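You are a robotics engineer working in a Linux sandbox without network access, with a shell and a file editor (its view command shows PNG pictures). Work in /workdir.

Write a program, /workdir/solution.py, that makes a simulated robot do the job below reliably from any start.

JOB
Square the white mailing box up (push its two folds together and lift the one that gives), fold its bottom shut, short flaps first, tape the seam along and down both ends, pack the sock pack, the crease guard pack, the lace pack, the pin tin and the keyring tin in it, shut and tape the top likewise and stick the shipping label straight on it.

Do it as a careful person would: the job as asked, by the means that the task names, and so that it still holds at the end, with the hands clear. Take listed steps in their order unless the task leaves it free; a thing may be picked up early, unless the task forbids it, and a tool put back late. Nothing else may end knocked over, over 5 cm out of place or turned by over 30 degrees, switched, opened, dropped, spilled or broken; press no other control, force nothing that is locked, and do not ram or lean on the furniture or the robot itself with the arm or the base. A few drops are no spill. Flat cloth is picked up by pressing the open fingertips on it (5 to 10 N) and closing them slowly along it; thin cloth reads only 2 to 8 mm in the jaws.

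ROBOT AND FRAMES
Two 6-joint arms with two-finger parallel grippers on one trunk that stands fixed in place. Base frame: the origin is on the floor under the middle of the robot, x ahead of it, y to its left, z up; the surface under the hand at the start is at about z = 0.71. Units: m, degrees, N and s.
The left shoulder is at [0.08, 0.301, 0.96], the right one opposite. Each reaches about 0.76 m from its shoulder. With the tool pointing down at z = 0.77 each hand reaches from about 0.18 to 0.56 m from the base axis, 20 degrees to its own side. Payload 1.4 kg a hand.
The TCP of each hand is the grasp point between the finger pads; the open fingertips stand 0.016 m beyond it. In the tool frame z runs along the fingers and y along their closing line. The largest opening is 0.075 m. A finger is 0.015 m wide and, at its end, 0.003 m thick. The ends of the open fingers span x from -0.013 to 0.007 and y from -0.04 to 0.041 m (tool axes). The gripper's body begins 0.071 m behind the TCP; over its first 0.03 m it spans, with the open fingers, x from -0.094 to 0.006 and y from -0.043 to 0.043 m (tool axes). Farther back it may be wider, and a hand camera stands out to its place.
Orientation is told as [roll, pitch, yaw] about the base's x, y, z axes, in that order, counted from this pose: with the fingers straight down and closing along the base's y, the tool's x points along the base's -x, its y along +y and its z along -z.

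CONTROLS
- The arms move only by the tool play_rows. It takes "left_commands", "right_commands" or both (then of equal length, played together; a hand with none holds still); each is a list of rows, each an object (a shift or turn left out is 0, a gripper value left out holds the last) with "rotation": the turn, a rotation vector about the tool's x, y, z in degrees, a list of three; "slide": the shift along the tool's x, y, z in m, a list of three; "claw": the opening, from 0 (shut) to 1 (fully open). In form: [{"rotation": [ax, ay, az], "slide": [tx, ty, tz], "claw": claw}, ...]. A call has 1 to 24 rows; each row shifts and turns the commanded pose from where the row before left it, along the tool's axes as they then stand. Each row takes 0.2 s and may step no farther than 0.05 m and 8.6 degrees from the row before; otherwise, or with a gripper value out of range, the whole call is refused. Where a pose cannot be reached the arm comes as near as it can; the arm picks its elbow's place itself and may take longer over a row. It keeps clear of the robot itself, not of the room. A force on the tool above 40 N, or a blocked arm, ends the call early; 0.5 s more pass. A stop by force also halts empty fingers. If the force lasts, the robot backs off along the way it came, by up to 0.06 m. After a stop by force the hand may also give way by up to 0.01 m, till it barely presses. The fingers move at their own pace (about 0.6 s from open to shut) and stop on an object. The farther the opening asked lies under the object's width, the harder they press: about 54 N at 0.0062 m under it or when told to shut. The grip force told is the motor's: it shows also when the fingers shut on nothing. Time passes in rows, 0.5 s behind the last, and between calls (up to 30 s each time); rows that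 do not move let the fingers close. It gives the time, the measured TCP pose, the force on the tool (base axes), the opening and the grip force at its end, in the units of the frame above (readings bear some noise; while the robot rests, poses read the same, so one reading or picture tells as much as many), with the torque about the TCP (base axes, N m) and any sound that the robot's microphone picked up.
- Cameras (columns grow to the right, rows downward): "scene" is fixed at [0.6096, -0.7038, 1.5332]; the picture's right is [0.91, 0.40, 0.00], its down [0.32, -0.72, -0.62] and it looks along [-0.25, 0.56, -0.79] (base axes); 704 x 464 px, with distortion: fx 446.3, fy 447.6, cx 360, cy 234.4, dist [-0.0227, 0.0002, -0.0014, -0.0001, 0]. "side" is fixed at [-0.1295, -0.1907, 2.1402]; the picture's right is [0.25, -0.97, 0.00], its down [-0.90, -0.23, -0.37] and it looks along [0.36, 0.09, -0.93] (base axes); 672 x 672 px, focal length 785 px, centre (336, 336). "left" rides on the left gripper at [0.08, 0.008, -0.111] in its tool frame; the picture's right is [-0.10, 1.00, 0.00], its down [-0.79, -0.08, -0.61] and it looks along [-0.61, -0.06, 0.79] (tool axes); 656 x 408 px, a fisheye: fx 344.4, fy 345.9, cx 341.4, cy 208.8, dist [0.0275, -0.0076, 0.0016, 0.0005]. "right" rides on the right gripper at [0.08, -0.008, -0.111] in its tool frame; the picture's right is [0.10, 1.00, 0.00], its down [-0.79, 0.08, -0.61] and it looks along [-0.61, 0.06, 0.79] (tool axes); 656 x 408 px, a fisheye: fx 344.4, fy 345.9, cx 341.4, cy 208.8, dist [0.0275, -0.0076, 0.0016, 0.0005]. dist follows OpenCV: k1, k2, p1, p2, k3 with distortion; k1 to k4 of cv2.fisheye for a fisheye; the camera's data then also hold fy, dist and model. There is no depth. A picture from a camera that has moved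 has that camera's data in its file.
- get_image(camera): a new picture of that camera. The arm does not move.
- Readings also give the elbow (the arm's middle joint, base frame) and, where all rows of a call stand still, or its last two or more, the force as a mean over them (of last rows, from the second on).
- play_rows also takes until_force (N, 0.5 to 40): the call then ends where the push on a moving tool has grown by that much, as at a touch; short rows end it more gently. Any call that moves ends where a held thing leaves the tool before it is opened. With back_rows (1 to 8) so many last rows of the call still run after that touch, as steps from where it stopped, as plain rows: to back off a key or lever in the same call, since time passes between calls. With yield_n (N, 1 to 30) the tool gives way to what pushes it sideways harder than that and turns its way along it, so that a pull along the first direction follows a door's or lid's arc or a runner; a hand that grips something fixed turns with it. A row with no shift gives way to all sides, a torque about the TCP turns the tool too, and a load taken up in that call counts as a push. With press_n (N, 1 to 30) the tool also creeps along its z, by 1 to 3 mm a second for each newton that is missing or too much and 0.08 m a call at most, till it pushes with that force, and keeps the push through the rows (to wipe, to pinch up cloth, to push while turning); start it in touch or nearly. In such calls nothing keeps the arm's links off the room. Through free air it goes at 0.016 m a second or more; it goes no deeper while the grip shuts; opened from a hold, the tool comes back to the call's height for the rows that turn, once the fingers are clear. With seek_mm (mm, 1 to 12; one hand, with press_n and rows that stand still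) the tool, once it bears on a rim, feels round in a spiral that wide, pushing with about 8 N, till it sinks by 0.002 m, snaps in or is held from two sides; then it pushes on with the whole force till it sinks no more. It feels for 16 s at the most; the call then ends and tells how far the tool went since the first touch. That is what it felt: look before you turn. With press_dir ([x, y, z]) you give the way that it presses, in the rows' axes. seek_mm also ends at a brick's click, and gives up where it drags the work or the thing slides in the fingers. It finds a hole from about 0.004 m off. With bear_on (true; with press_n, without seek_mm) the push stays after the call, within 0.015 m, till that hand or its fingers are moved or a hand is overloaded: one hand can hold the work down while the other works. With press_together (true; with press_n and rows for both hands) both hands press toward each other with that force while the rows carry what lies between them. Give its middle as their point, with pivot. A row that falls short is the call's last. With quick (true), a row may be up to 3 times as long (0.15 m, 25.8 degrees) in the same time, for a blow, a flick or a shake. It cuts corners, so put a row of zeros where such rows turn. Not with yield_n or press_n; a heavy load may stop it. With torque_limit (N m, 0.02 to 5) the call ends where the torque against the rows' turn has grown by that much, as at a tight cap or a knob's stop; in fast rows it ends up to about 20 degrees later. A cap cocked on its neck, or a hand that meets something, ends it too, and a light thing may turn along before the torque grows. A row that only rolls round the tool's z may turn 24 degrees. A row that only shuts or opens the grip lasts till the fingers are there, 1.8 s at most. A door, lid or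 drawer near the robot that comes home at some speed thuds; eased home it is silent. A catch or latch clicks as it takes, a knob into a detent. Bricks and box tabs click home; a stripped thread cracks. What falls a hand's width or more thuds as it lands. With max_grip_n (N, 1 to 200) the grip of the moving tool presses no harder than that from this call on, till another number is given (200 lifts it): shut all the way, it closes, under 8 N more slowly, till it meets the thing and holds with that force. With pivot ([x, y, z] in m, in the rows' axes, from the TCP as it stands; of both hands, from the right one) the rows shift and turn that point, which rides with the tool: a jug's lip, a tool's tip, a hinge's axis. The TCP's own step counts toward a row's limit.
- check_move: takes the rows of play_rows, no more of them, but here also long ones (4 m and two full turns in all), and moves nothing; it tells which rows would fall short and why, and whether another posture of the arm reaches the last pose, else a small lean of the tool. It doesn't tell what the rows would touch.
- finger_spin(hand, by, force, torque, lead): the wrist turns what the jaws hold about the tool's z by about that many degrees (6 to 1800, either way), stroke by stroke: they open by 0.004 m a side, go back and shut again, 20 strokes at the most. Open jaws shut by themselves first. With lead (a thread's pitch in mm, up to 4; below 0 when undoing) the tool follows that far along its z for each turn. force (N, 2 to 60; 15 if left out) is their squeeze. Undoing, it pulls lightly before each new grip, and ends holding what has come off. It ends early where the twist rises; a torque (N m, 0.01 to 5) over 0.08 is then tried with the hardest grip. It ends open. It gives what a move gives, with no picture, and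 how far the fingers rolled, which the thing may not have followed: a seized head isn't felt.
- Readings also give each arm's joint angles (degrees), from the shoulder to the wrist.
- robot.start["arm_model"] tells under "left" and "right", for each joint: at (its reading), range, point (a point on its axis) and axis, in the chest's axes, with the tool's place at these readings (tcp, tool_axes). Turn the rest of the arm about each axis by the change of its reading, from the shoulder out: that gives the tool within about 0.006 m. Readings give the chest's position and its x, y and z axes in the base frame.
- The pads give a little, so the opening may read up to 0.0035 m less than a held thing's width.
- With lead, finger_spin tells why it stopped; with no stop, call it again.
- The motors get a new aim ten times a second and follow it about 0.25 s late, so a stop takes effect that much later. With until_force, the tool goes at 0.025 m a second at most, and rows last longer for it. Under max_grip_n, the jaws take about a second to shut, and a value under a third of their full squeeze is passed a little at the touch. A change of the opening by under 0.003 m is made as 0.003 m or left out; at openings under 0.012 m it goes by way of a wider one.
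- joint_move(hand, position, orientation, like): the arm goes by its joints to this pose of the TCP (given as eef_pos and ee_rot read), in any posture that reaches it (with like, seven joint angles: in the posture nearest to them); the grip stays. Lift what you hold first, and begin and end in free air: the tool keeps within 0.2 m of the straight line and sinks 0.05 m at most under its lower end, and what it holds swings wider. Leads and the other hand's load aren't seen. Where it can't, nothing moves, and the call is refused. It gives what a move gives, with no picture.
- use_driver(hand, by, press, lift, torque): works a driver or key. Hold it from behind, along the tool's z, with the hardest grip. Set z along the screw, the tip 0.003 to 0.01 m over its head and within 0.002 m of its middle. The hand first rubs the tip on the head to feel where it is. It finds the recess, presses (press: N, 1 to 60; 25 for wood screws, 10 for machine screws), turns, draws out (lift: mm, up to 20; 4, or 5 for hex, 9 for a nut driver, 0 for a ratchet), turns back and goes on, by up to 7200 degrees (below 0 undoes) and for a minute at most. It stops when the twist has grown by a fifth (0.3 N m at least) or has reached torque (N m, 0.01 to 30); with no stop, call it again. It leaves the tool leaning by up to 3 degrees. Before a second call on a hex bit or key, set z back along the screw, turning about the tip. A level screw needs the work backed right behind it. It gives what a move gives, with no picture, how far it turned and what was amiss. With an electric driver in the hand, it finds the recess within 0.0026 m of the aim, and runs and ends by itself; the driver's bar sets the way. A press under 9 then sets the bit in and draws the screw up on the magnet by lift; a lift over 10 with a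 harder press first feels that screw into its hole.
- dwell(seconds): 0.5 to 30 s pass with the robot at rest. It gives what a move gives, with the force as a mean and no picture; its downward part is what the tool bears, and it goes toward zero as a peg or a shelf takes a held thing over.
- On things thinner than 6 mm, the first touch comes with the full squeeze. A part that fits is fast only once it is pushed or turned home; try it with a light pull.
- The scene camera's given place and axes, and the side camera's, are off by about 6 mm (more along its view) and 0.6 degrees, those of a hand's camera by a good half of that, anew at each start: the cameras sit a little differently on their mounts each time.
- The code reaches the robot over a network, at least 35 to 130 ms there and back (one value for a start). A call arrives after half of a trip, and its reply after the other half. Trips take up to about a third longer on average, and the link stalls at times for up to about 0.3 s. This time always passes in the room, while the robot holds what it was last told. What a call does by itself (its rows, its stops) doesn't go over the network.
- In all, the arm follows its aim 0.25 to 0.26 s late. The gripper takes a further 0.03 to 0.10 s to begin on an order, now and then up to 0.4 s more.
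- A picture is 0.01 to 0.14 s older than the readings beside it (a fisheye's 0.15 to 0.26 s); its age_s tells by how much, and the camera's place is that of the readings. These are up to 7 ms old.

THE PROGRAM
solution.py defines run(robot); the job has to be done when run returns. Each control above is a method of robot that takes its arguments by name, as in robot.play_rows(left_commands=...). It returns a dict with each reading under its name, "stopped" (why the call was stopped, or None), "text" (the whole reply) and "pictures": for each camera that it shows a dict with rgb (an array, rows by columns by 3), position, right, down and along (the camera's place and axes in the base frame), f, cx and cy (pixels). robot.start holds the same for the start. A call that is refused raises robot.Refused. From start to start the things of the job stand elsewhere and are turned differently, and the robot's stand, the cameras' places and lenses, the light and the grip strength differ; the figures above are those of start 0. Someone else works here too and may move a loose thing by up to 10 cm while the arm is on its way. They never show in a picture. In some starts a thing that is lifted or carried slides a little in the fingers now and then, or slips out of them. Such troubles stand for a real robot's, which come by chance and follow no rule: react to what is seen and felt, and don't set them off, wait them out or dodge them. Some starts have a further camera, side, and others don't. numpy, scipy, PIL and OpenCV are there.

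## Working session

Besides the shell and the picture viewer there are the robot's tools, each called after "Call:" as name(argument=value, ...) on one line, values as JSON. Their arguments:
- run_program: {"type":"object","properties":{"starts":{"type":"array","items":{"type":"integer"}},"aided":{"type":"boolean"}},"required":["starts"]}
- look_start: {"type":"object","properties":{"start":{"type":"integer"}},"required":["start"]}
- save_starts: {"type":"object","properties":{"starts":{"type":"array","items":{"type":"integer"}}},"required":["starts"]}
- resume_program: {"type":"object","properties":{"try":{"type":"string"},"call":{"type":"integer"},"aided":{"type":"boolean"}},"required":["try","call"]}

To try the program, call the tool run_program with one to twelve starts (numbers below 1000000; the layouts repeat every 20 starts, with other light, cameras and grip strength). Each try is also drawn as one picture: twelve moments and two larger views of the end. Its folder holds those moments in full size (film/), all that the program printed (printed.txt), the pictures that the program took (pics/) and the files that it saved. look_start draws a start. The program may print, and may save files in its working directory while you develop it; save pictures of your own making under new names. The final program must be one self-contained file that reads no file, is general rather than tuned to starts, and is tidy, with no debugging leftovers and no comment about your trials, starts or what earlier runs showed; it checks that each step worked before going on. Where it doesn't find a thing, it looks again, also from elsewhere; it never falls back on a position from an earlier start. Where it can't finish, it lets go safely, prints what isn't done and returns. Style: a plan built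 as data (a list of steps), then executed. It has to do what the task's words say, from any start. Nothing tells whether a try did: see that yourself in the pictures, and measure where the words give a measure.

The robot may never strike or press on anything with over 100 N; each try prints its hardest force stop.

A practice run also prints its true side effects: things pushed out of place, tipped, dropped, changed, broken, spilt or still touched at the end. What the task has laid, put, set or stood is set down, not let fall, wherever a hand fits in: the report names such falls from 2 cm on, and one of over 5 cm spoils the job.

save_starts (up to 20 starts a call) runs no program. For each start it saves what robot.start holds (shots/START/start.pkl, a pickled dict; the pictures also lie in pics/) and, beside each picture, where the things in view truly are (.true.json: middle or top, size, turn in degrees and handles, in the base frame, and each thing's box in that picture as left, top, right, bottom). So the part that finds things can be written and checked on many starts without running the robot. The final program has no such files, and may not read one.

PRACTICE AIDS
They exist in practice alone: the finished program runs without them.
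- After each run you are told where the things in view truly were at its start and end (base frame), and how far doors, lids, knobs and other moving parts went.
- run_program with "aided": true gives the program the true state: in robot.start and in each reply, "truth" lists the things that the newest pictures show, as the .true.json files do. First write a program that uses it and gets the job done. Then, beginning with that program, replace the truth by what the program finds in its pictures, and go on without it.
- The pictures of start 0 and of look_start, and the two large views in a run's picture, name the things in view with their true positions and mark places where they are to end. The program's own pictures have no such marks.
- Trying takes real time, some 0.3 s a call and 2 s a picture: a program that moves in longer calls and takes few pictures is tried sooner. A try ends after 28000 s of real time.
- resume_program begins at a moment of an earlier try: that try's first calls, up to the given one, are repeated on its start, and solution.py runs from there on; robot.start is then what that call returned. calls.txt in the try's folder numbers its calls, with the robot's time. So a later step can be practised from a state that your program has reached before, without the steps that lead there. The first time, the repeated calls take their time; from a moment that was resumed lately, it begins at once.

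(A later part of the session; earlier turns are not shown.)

```bash
cd /workdir; wc -l src/*.py dev/*.py; cat src/50_moves.py
```

```text
   285 src/10_kinematics.py
   214 src/20_cameras.py
   210 src/30_body.py
   180 src/40_room.py
   170 src/50_moves.py
    47 src/52_sight.py
     9 src/53_find.py
   207 src/55_square.py
   145 src/60_box.py
   145 src/62_flaps.py
   193 src/65_tape.py
   147 src/70_pack.py
    75 src/75_label.py
   109 src/90_plan.py
    12 dev/a1.py
    10 dev/a10.py
    13 dev/a2.py
    13 dev/a3.py
    13 dev/a4.py
    31 dev/a5.py
    14 dev/a6.py
    30 dev/a7.py
    40 dev/a8.py
    25 dev/a9.py
    10 dev/b1.py
    18 dev/b2.py
     8 dev/b3.py
    20 dev/b4.py
    11 dev/c1.py
    13 dev/c2.py
     8 dev/c3.py
    30 dev/cam.py
    18 dev/e1.py
    22 dev/e2.py
     5 dev/env.py
     1 dev/full.py
     4 dev/g1.py
   196 dev/hooks.py
   235 dev/hooks_v2.py
    16 dev/k1.py
    10 dev/k2.py
    15 dev/k3.py
    18 dev/k4.py
    47 dev/kin.py
     6 dev/l1.py
     8 dev/layouts.py
    32 dev/lib0.py
    36 dev/lib1.py
    33 dev/looks.py
    25 dev/ortho.py
    63 dev/sfm.py
    98 dev/sim.py
     2 dev/t1.py
     5 dev/t10.py
    29 dev/t11.py
     4 dev/t12.py
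     9 dev/t13.py
    16 dev/t14.py
    20 dev/t15.py
    15 dev/t16.py
     9 dev/t17.py
     6 dev/t18.py
     4 dev/t2.py
    22 dev/t20.py
    15 dev/t21.py
    10 dev/t22.py
    17 dev/t23.py
    12 dev/t24.py
    22 dev/t25.py
    22 dev/t26.py
    20 dev/t27.py
    25 dev/t28.py
    11 dev/t29.py
    19 dev/t3.py
     7 dev/t4.py
    31 dev/t5.py
    11 dev/t6.py
     7 dev/t7.py
    12 dev/t8.py
    15 dev/t9.py
    16 dev/x1.py
    31 dev/x10.py
    18 dev/x11.py
     7 dev/x12.py
    38 dev/x13.py
    19 dev/x14.py
     4 dev/x15.py
     5 dev/x16.py
     5 dev/x17.py
     8 dev/x18.py
    16 dev/x19.py
    26 dev/x2.py
    13 dev/x20.py
    22 dev/x21.py
    36 dev/x22.py
    29 dev/x23.py
    29 dev/x24.py
     8 dev/x25.py
     9 dev/x26.py
     8 dev/x27.py
    10 dev/x28.py
    12 dev/x29.py
    25 dev/x3.py
    17 dev/x30.py
    23 dev/x31.py
     6 dev/x32.py
     3 dev/x33.py
    17 dev/x4.py
    13 dev/x40.py
    13 dev/x5.py
    27 dev/x6.py
     6 dev/x7.py
    29 dev/x8.py
    18 dev/x9.py
  4306 total


# ---------------------------------------------------------------- the workplace and free moves in it

GUN, FEEDER, BOARDS = 'tape gun', 'label feeder', ('prize board', 'work board')


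class Load(NamedTuple):
    """A thing in a hand. The hand's grip, balls that fill the thing, and its two points are told in its own axes."""
    name: str
    grip: Pose
    width: float
    balls: np.ndarray
    weight: float = 0.0
    centre: np.ndarray = 0 * Z
    contact: np.ndarray = 0 * Z

    def fills(self, arm):
        return abs(arm.width - self.width + 0.001) < 0.006


class Bench:
    """The robot with what it knows of its workplace."""

    def __init__(self, body):
        self.body = body
        self.things = {}
        self.homes = {}
        self.loads = dict.fromkeys(HANDS)
        self.gun_hold = None
        self.taped = set()
        self.labelled = False
        self.attempt = 0

    @property
    def box(self):
        return self.things['box']

    @box.setter
    def box(self, box):
        self.things['box'] = box

    def holder(self, name):
        return next((hand for hand, load in self.loads.items() if load and load.name == name), None)

    def load(self, hand, load):
        """From now on the hand carries this load, or none."""
        arm = self.body.arms[hand]
        target, self.loads[hand] = arm.target, load
        arm.carried, arm.contact = ([(load.grip.inverse()(load.centre), -load.weight * Z)], load.grip.inverse()(load.contact)) if load else ([], TIP)
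        arm.goal = arm.solve(target, arm.push)[:6]

    def obstacles(self, *without):
        return ROBOT_BLOCKS + [block for name, thing in self.things.items() if name not in without and not self.holder(name) for block in thing.blocks()]

    def balls(self, hand, q=None, width=None):
        """The arm with what it holds, where it stands unless joint angles are given."""
        arm, load = self.body.arms[hand], self.loads[hand]
        held = load and np.column_stack([load.grip.inverse()(load.balls[:, :3]), load.balls[:, 3]])
        return arm_balls(arm, arm.goal if q is None else q, arm.width if width is None else width, held)

    def route(self, hand, goal, other):
        """A free path of joint angles to `goal`, straight or by way of two detours."""
        start, blocks = self.body.arms[hand].goal, self.obstacles()
        share = np.linspace(0, 1, 31)
        tents = np.array([np.interp(share, (0, 1 / 3, 2 / 3, 1), peak) for peak in ((0, 1, 0, 0), (0, 0, 1, 0))]).T

        def paths(detours):
            return start + share[:, None] * (goal - start) + tents @ detours.reshape(-1, 2, 6)

        def room(q):
            balls = self.balls(hand, q)
            return np.minimum(balls.clear_of(blocks), balls.apart_from(other) - 0.01)

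        first, last = room(np.array([start, goal])) - 0.002
        wanted = np.minimum(0.032, np.minimum(first + 0.09 * share, last + 0.09 * (1 - share)))

        def score(detours):
            q = paths(detours)
            lack = np.maximum(wanted - room(q), np.maximum(-1.5 - joint_margin(q), 0) / 100).clip(0).max(axis=1)
            return -lack - np.abs(detours).mean(axis=1) * 1e-4

        detours = np.zeros(12)
        if score(detours[None])[0] < 0:
            span = np.tile(vec(35, 40, 50, 50, 40, 40), 2)
            detours, best = search(score, -span, span, count=120)
            if best < -0.02:
                raise Failed(f'the {hand} hand finds no free way')
        path = paths(detours)[0]
        effort = np.cumsum(np.r_[0, np.max(np.abs(np.diff(path, axis=0)) / JOINT_PACE, axis=1) + 1e-6])
        at = np.linspace(0, effort[-1], int(np.ceil(effort[-1])) + 1)[1:]
        return np.column_stack([np.interp(at, effort, column) for column in path.T] + [0 * at] * 3)

    def travel(self, targets, claw=None, rest=0):
        """Bring the hands to poses in free air, together where they stay apart. Fingers shut first and open last."""
        body = self.body
        wanted = {hand: 0 if self.loads[hand] else body.arms[hand].width if claw is None else for_hand(claw, hand) for hand in targets}
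        narrow = {hand: min(width, body.arms[hand].width) for hand, width in wanted.items()}
        for hand, width in narrow.items():
            body.arms[hand].width, body.arms[hand].trim = width, np.zeros(6)
        goals = {hand: body.states(hand, [pose])[0, :6] for hand, pose in targets.items()}
        standing = {hand: self.balls(hand) for hand in HANDS}
        order = sorted(goals, key=lambda hand: -self.balls(hand, goals[hand]).apart_from(standing[OTHER[hand]]))
        paths = {}
        for hand in order:
            paths[hand] = self.route(hand, goals[hand], standing[OTHER[hand]])
            standing[hand] = self.balls(hand, goals[hand])
        turns = [{hand: path} for hand, path in paths.items()]
        if len(paths) == 2:
            left, right = (self.balls(hand, stretched([body.arms[hand].state, *paths[hand]], 30)[:, :6]) for hand in HANDS)
            if left.apart_from(right).min() > min(0.04, standing['left'].apart_from(standing['right']) - 0.002):
                turns = [paths]
        for moves in turns:
            body.must(body.play(moves, claw=None if claw is None else narrow, rest=rest * (wanted == narrow)))
        if wanted != narrow:
            body.stay(targets, claw=wanted, rest=3)

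    def retire(self, hands=HANDS):
        self.travel({hand: placed(hand, *REST) for hand in hands})

    def keep_hold(self, hand):
        """Fails if the fingers show that they no longer have the load."""
        load = self.loads[hand]
        if not load.fills(self.body.arms[hand]):
            self.load(hand, None)
            raise Failed(f'the {load.name} is not in the {hand} hand')

    def back_off(self):
        """Get the hands out of whatever they touch, keeping what they carry."""
        body = self.body
        for hand, arm in body.arms.items():
            with suppress(Failed):
                if self.loads[hand]:
                    self.keep_hold(hand)
            body.stay([hand], claw=None if self.loads[hand] else max(arm.width + 0.012, 0.03), rest=3)
        for hand in HANDS:
            back = Z if self.loads[hand] else unit(0.3 * Z - body.goal(hand).axis(2))
            for distance in 0.05, 0.025:
                with suppress(Failed):
                    if self.balls(hand).clear_of(self.obstacles()) < 0.04:
                        body.withdraw({hand: distance * back})

    def posture(self, hand, poses, boxes, axes, freedom, width=0.0, others=None, push=0 * Z):
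        """The tool axes that leave the arm most room in `poses(axes)`, which are shared out among some states of the box.

        They differ from `axes` by no more than the angles of `freedom` about the tool's y, x and z. The command for a push
        lies well beyond the true pose, and the robot wants that clear of its trunk too."""
        arm, room = self.body.arms[hand], self.obstacles('box')
        scenes = [box.blocks() for box in boxes]
        others = self.balls(OTHER[hand]) if others is None else others

        def turned(rows):
            return axes @ ry(rows[..., 0]) @ rx(rows[..., 1]) @ rz(rows[..., 2])

        def score(rows):
            q = arm.roughly(poses(turned(rows)[:, None]))
            balls = self.balls(hand, q, width)
            rest = balls.without_tips()
            parts = np.split(rest.centres, len(scenes), axis=1)
            own = np.hstack([Balls(part, rest.radii).clear_of(scene) for part, scene in zip(parts, scenes)])
            command = q - arm.load(q, push) / STIFFNESS
            margins = (joint_margin(q) / 12, rest.clear_of(room) / 0.02, own / 0.008, balls.apart_from(others) / 0.025,
                       joint_margin(command) / 6, self.balls(hand, command, width).clear_of(ROBOT_BLOCKS) / 0.012 - 0.8)
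            return np.minimum(np.min(np.broadcast_arrays(*margins), axis=(0, 2)), 1) - np.hypot(rows[:, 0], rows[:, 1]) / 100 - np.abs(rows[:, 2]) / 1000

        best, margin = search(score, -np.array(freedom), freedom, count=100)
        note('posture', hand, best.round(), margin) #DEV
        if margin < -0.8:
            raise Failed(f'the {hand} hand finds no posture for its work')
        return turned(best)
```

```bash
cd /workdir; cat src/30_body.py src/40_room.py
```

```text
# ---------------------------------------------------------------- moving and looking

def straight(start, end, step=0.03, swing=6.0, least=1):
    """Poses along a straight line, without the first."""
    distance, angle = start.gap(end)
    count = int(np.ceil(max(distance / step, angle / swing, least, 1)))
    return [start.toward(end, i / count) for i in range(1, count + 1)]


def stretched(path, count):
    """A path of joint angles spread over `count` rows, without its first point."""
    path = np.array(path)
    at = np.linspace(0, len(path) - 1, count + 1)[1:]
    return np.column_stack([np.interp(at, np.arange(len(path)), column) for column in path.T])


def for_hand(value, hand):
    return value[hand] if isinstance(value, dict) else value


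class Body:
    """Both arms and all cameras. Poses given to it are true poses; it allows for friction and load."""

    def __init__(self, robot):
        self.robot = robot
        self.arms = {hand: Arm(hand, robot.start) for hand in HANDS}
        self.lenses = {hand: View(hand, robot.start['pictures'][hand]) for hand in HANDS}
        self.interrupted = None
        self.heard = ''

    def call(self, control, **arguments):
        reply = getattr(self.robot, control)(**arguments)
        for arm in self.arms.values():
            arm.read(reply)
        self.heard = str(reply.get('heard'))
        return reply

    def pose(self, hand):
        return self.arms[hand].pose

    def goal(self, hand):
        return self.arms[hand].target

    def commands(self, hand, states):
        """Motor poses that bring the arm through states, a row each. The slow wrist joints are led."""
        arm, out = self.arms[hand], []
        pace = np.gradient(np.vstack([arm.goal, states[:, :6]]), axis=0)[1:]
        pace[-1] = 0
        for q, push, lead in zip(states[:, :6], states[:, 6:], np.clip(pace * JOINT_LAG, -4, 4)):
            arm.slide = np.clip(arm.slide + (q - arm.goal) / 0.3, -1, 1)
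            arm.goal, arm.push = q, push
            motors = q + lead + DEAD_BAND * arm.slide - arm.load(q, push) / STIFFNESS + arm.trim
            out.append(forward(hand, np.clip(motors, JOINT_LOW, JOINT_HIGH)))
        return out

    def play(self, goals, claw=None, rest=0, **options):
        """Run states, a row each, on one or both arms. False if the robot cut the move short."""
        count = max(len(path) for path in goals.values())
        goals = {hand: stretched([self.arms[hand].state, *path], count) for hand, path in goals.items()}
        parts = np.array_split(np.arange(count), int(np.ceil((count + rest) / 22)))
        for part in parts:
            rows = self.rows({hand: path[part] for hand, path in goals.items()})
            for hand in rows:
                rows[hand] += [{} for _ in range(rest if part is parts[-1] else 0)]
                if claw is not None:
                    rows[hand][0]['claw'] = float(np.clip(for_hand(claw, hand) / 0.075, 0, 1))
            if not self.send(rows, **options):
                return False
        return True

    def rows(self, goals):
        aims = {hand: [self.arms[hand].aim] + self.commands(hand, path) for hand, path in goals.items()}
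        rows = {hand: [] for hand in goals}
        for steps in zip(*(zip(a, a[1:]) for a in aims.values())):
            gaps = [start.gap(end) for start, end in steps]
            parts = max(1, *(int(np.ceil(max(distance / 0.048, angle / 8.4))) for distance, angle in gaps))
            for hand, (start, end) in zip(aims, steps):
                between = [start.toward(end, k / parts) for k in range(parts)] + [end]
                for before, after in zip(between, between[1:]):
                    change = before.inverse() @ after
                    rows[hand].append({'slide': change.p.tolist(), 'rotation': turn_vector(change.R).tolist()})
                self.arms[hand].aim = end
        return rows

    def send(self, rows, **options):
        for first in range(0, max(map(len, rows.values())), 24):
            reply = self.call('play_rows', **{h + '_commands': r[first:first + 24] for h, r in rows.items()}, **options)
            short = [f'{key}: {value}' for key, value in reply.items() if 'out of reach' in key or 'short' in key]
            if reply['stopped'] or short:
                self.interrupted = reply['stopped'] or short[0]
                for hand in rows:
                    self.take_up(hand)
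                return False
        return True

    def must(self, finished):
        if not finished:
            raise Failed(f'a move was cut short ({self.interrupted})')

    def take_up(self, hand):
        """Make the robot's commanded pose known again after it changed it by itself."""
        arm = self.arms[hand]
        reply = self.call('dwell', seconds=0.5)
        arm.aim, arm.goal, arm.push, arm.trim, arm.slide = arm.reading, arm.q, np.zeros(3), np.zeros(6), np.zeros(6)
        try:
            self.call('joint_move', hand=hand, position=list(reply[hand + '_eef_pos']),
                      orientation=list(reply[hand + '_ee_rot']), like=list(reply[hand + '_joint angles']))
        except self.robot.Refused:
            pass

    def states(self, hand, poses, push=(0, 0, 0)):
        """The arm's states for poses and for one force, or a force for each pose."""
        poses = list(poses)
        states = np.array([self.arms[hand].solve(*pair) for pair in zip(poses, np.broadcast_to(push, (len(poses), 3)))])
        if joint_margin(states[:, :6]).min() < -1.5:
            raise Failed(f'the {hand} hand cannot reach where it has to go')
        return states

    def follow(self, paths, push={}, **options):
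        """Run tool poses, a row each."""
        return self.play({hand: self.states(hand, poses, push.get(hand, 0 * Z)) for hand, poses in paths.items()}, **options)

    def move(self, targets, push={}, step=0.03, swing=6.0, **options):
        """Straight lines to the targets, on which the pushes change evenly to the given ones."""
        change = max(np.linalg.norm(push.get(hand, 0 * Z) - self.arms[hand].push) for hand in targets)
        paths = {hand: straight(self.goal(hand), pose, step, swing, change / 3) for hand, pose in targets.items()}
        ramps = {hand: stretched([self.arms[hand].push, push.get(hand, 0 * Z)], len(path)) for hand, path in paths.items()}
        return self.follow(paths, ramps, **options)

    def swing(self, targets, **options):
        """To the targets with every joint turning evenly."""
        paths = {}
        for hand, pose in targets.items():
            start, end = self.arms[hand].state, self.states(hand, [pose])[0]
            paths[hand] = stretched([start, end], max(1, int(np.ceil(np.max(np.abs(end - start)[:6] / JOINT_PACE)))))
        return self.play(paths, **options)

    def withdraw(self, shifts, **options):
        """Ease off what the hands push, then move them away."""
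        self.move({hand: self.goal(hand) for hand in shifts})
        return self.move({hand: self.goal(hand).shifted(shift) for hand, shift in shifts.items()}, step=0.01, **options)

    def stay(self, hands, **options):
        return self.play({hand: [self.arms[hand].state] for hand in hands}, **options)

    def settle(self, hands, within=0.0015, tries=4):
        """Correct the commands until the joints stand at their goals. True if they do."""
        self.stay(hands, rest=1)
        for _ in range(tries):
            off = []
            for hand in hands:
                arm = self.arms[hand]
                distance, angle = forward(hand, arm.goal).gap(arm.reading)
                if distance > within or angle > 400 * within:
                    miss = arm.goal - arm.q
                    fix = np.abs(miss) > 0.15
                    arm.trim = np.clip(arm.trim + np.where(miss * arm.slide > 0, 0.85, 0.2) * miss * fix, -MOST_TRIM, MOST_TRIM)
                    arm.slide = np.where(fix, np.sign(miss), arm.slide)
                    off.append(hand)
            if not off:
                return True
            self.stay(off, rest=2)
        return False

    def insist(self, targets):
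        """Shift the goals until hands that drag something along have come to their targets."""
        for _ in range(3):
            errors = {hand: (pose(TIP) - self.pose(hand)(TIP)) * (1, 1, 0) for hand, pose in targets.items()}
            note('insist', *(error * 1000 for error in errors.values()), verbose=1) #DEV
            if max(map(np.linalg.norm, errors.values())) > 0.0035:
                self.move({hand: self.goal(hand).shifted(np.clip(0.8 * error, -0.015, 0.015)) for hand, error in errors.items()},
                          {hand: self.arms[hand].push for hand in targets}, step=0.005, rest=2)

    def grip(self, hands, width, force=200):
        self.stay(hands, claw=width, rest=4, max_grip_n=force)

    def look(self, name):
        view = View(name, self.robot.get_image(camera=name)['pictures'][name])
        if name in HANDS and self.arms[name].mount is not None:
            view.pose = self.pose(name) @ self.arms[name].mount
        return view


def placed(hand, x, y, z, roll=0.0, pitch=0.0, yaw=0.0):
    """A pose given for the left hand, mirrored for the right one."""
    s = SIDE[hand]
    return Pose((x, s * y, z), tool_axes(s * roll, pitch, s * yaw))


OUTER_VIEWS = [(0.30, 0.42, 0.98, 0, 0, 0), (0.38, 0.44, 0.91, 0, 10, -55), (0.30, 0.32, 0.92, -40, -15, -30),
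               (0.39, 0.36, 0.90, 10, 8, 25), (0.33, 0.36, 1.08, 0, -45, -25)]
INNER_VIEWS = [(0.30, 0.10, 0.98, 0, 0, 0), (0.33, 0.05, 0.91, -5, 0, -85), (0.33, 0.24, 0.98, 35, -25, 10),
               (0.35, 0.10, 0.90, 5, 0, 35), (0.30, 0.12, 0.95, -35, -10, 10)]
REST = (0.27, 0.45, 0.99, 0, -5, -15)


def survey(body):
    """Photograph the table from many postures and calibrate the arms by it. Gives the pictures."""
    shots = []
    body.swing({hand: placed(hand, *REST) for hand in HANDS}, claw=0.075)
    for inner in HANDS:
        for near, far in zip(INNER_VIEWS, OUTER_VIEWS):
            body.swing({inner: placed(inner, *near), OTHER[inner]: placed(OTHER[inner], *far)}, rest=5)
            for hand, arm in body.arms.items():
                shots.append((body.look(hand), arm.link_angles(), arm.reading))
        body.swing({hand: placed(hand, *REST) for hand in HANDS})
    calibrate(body.arms, shots)
    return [view for view, _, _ in shots]


# ---------------------------------------------------------------- shapes of the box, the arms and the room

CARD = 0.0035
LENGTH, WIDTH, HEIGHT, FLAP = 0.24, 0.17, 0.101, 0.0865
LEFT, RIGHT, NEAR, FAR = (1, 0), (-1, 0), (0, 1), (0, -1)
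SHORT_SIDES, LONG_SIDES = (LEFT, RIGHT), (NEAR, FAR)
DECK = (HEIGHT + CARD) / 2


class Block:
    def __init__(self, pose, size):
        self.pose, self.half = pose, np.array(size, float) / 2

    def moved(self, pose):
        return Block(pose @ self.pose, 2 * self.half)

    def points(self, spacing=0.03):
        counts = 2 + (2 * self.half / spacing).astype(int)
        return self.pose(triple(*np.meshgrid(*map(np.linspace, -self.half, self.half, counts))).reshape(-1, 3))


def block_between(low, high):
    return Block(Pose((np.array(low) + high) / 2), np.array(high) - low)


def distances(blocks, points):
    """Signed distance of each point from the nearest block."""
    nearest = np.ones(points.shape[:-1])
    for block in blocks:
        beyond = np.abs((points - block.pose.p) @ block.pose.R) - block.half
        x, y, z = np.moveaxis(beyond, -1, 0)
        outside = np.sqrt(np.maximum(x, 0) ** 2 + np.maximum(y, 0) ** 2 + np.maximum(z, 0) ** 2)
        nearest = np.minimum(nearest, outside + np.minimum(np.maximum(np.maximum(x, y), z), 0))
    return nearest


class Thing:
    """Something rigid: its pose, and blocks in its own axes that fill it."""

    def __init__(self, pose, parts):
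        self.pose, self.parts = pose, parts

    def at(self, pose):
        other = copy(self)
        other.pose = pose
        return other

    def blocks(self):
        return [part.moved(self.pose) for part in self.parts]

    def points(self):
        return np.vstack([block.points() for block in self.blocks()])


class Box(Thing):
    """The mailing box. Its pose lies in its middle, with x along the length and z through the open ends.

    A side is (±1, 0) for a short wall and (0, ±1) for a long one; an end is -1 or 1, along z.
    `corner` is the angle between the walls, and a flap's angle is 0 when it is straight and 90 when it is shut."""

    def __init__(self, pose, corner=90.0):
        super().__init__(pose, [])
        self.corner, self.top_end = corner, 1
        self.flaps = {(side, end): 0.0 for side in SHORT_SIDES + LONG_SIDES for end in (-1, 1)}

    @property
    def top(self):
        """The direction in which the top of the box points."""
        return self.top_end * self.pose.axis(2)

    def folded(self, sides, angle, end=1):
        other = copy(self)
        other.flaps = {**self.flaps, **{(side, end): angle for side in sides}}
        return other

    def sheared(self, corner):
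        other = copy(self)
        other.corner = corner
        return other

    def upright(self):
        """The same box, told with its z up if it stands on its head."""
        if self.pose.R[2, 2] > -0.7:
            return self
        other = Box(self.pose @ Pose(R=rx(180)), 180 - self.corner)
        other.flaps = {(side, end): self.flaps[(side[0], -side[1]), -end] for side, end in self.flaps}
        other.top_end = -self.top_end
        return other

    def wall(self, side):
        """The middle of a wall's inner face, with x along the wall and y outward; its length and its height."""
        across = vec(cos(self.corner), sin(self.corner), 0)
        along = across * side[0] if side[0] else -X * side[1]
        centre = side[0] * LENGTH / 2 * X + side[1] * WIDTH / 2 * across
        frame = Pose(centre, np.column_stack([-along, cross(Z, -along), Z]))
        return self.pose @ frame, WIDTH if side[0] else LENGTH, HEIGHT - 2 * CARD * abs(side[0])

    def flap(self, side, end, angle=None):
        """The middle of a flap's crease, with x along the crease, y outward and z toward the flap's edge."""
        frame, _, height = self.wall(side)
        angle = self.flaps[side, end] if angle is None else angle
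        return frame @ Pose((0, CARD / 2, end * height / 2), ry(90 - 90 * end) @ rx(angle))

    def blocks(self, thick=CARD):
        """The walls and flaps, thickened outward if wanted."""
        out = []
        for side in SHORT_SIDES + LONG_SIDES:
            frame, length, height = self.wall(side)
            out.append(Block(frame @ Pose(thick / 2 * Y), (length, thick, height)))
            out += [Block(self.flap(side, end) @ Pose((0, (thick - CARD) / 2, FLAP / 2)), (length, thick, FLAP)) for end in (-1, 1)]
        return out


ROBOT_BLOCKS = [block_between((-0.2, -0.433, 0.782), (0.168, 0.433, 0.858)), block_between((-0.2, -0.08, 0.7), (0.08, 0.08, 1.7)),
                *(Block(Pose(shoulder(hand) - 0.03 * Z), (0.13, 0.13, 0.15)) for hand in HANDS)]
# Balls that fill the hand, as x, y, z in the tool's axes and a radius; a finger's y counts from its pad.
FINGER_BALLS = np.array([(-0.009, 0.001, 0.012, 0.004), (0.003, 0.001, 0.012, 0.004), (-0.014, 0.005, -0.006, 0.006),
                         (0.002, 0.005, -0.006, 0.006), (-0.027, 0.01, -0.03, 0.01), (-0.002, 0.01, -0.03, 0.01),
                         (-0.073, 0.017, -0.06, 0.014), (-0.04, 0.017, -0.06, 0.014), (-0.006, 0.017, -0.06, 0.014)])
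HAND_BALLS = np.array([(x, y, -0.085, 0.016) for x in (-0.08, -0.044, -0.008) for y in (-0.03, 0.03)]
                      + [(-0.044, 0, z, 0.033) for z in (-0.11, -0.14, -0.175)] + [(x, 0, -0.11, 0.013) for x in (0.01, 0.03, 0.05)]
                      + [(0.08, 0, -0.111, 0.023)])
TIP_BALLS = 8


class Balls:
    """Balls that fill a thing: their centres, for one or many of its poses, and their radii."""

    def __init__(self, centres, radii):
        self.centres, self.radii = centres, radii

    def without_tips(self):
        return Balls(self.centres[..., TIP_BALLS:, :], self.radii[TIP_BALLS:])

    def seen_from(self, pose):
        back = pose.inverse()
        return Balls(self.centres @ np.swapaxes(back.R, -1, -2) + back.p[..., None, :], self.radii)

    def clear_of(self, blocks):
        return np.min(distances(blocks, self.centres) - self.radii, axis=-1)

    def apart_from(self, other):
        a, b = self.centres, other.centres
        squares = dot(a, a)[..., None] + dot(b, b)[..., None, :] - 2 * a @ np.swapaxes(b, -1, -2)
        return np.min(np.sqrt(np.maximum(squares, 0)) - self.radii[:, None] - other.radii, axis=(-1, -2))


def arm_balls(arm, q, width, held=None):
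    """An arm from the fingertips to the elbow, with the balls of a held thing (tool axes and radius)."""
    tool, points, axes = chain(arm.hand, q + arm.offsets)
    fingers = np.repeat(FINGER_BALLS + (0, width / 2, 0, 0), 2, axis=0)
    fingers[::2, 1] *= -1
    hand = np.vstack([fingers, HAND_BALLS] + ([] if held is None else [held]))
    elbow, wrist, neck = (points[..., k:k + 1, :] for k in (2, 3, 4))
    centres = np.concatenate([hand[:, :3] @ np.swapaxes(tool.R, -1, -2) + tool.p[..., None, :],
                              neck + 0.066 * SIDE[arm.hand] * axes[..., 4:5, :], (neck + wrist) / 2,
                              wrist + np.linspace(0, 1, 6)[:, None] * (elbow - wrist)], axis=-2)
    return Balls(centres @ arm.base.R.T + arm.base.p, np.concatenate([hand[:, 3], [0.04, 0.04], np.full(6, 0.046)]))


def touching(point, inward, R, width=0.0):
    """The tool pose whose fingertips, centred on a point of a surface, just touch that surface."""
    reach = 0.01 * np.abs(dot(R[..., 0], inward)) + (width / 2 + 0.003) * np.abs(dot(R[..., 1], inward))
    return Pose(point - rotated(R, TIP) - times(reach, inward), R)


def search(score, low, high, count=500, rounds=7):
    """The parameters between low and high with the best score, and that score. score takes rows of parameters."""
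    random = np.random.default_rng(0)
    low, high = np.array(low, float), np.array(high, float)
    tried = random.uniform(low, high, (3 * count, len(low)))
    scores = score(tried)
    for k in range(rounds):
        best = np.argsort(-scores)[:max(3, 24 >> k)]
        fresh = tried[random.choice(best, count)] + random.normal(size=(count, len(low))) * (high - low) * 0.12 * 0.68 ** k
        fresh = np.clip(fresh, low, high)
        tried, scores = np.vstack([tried[best], fresh]), np.concatenate([scores[best], score(fresh)])
    return tried[np.argmax(scores)], scores.max()
```

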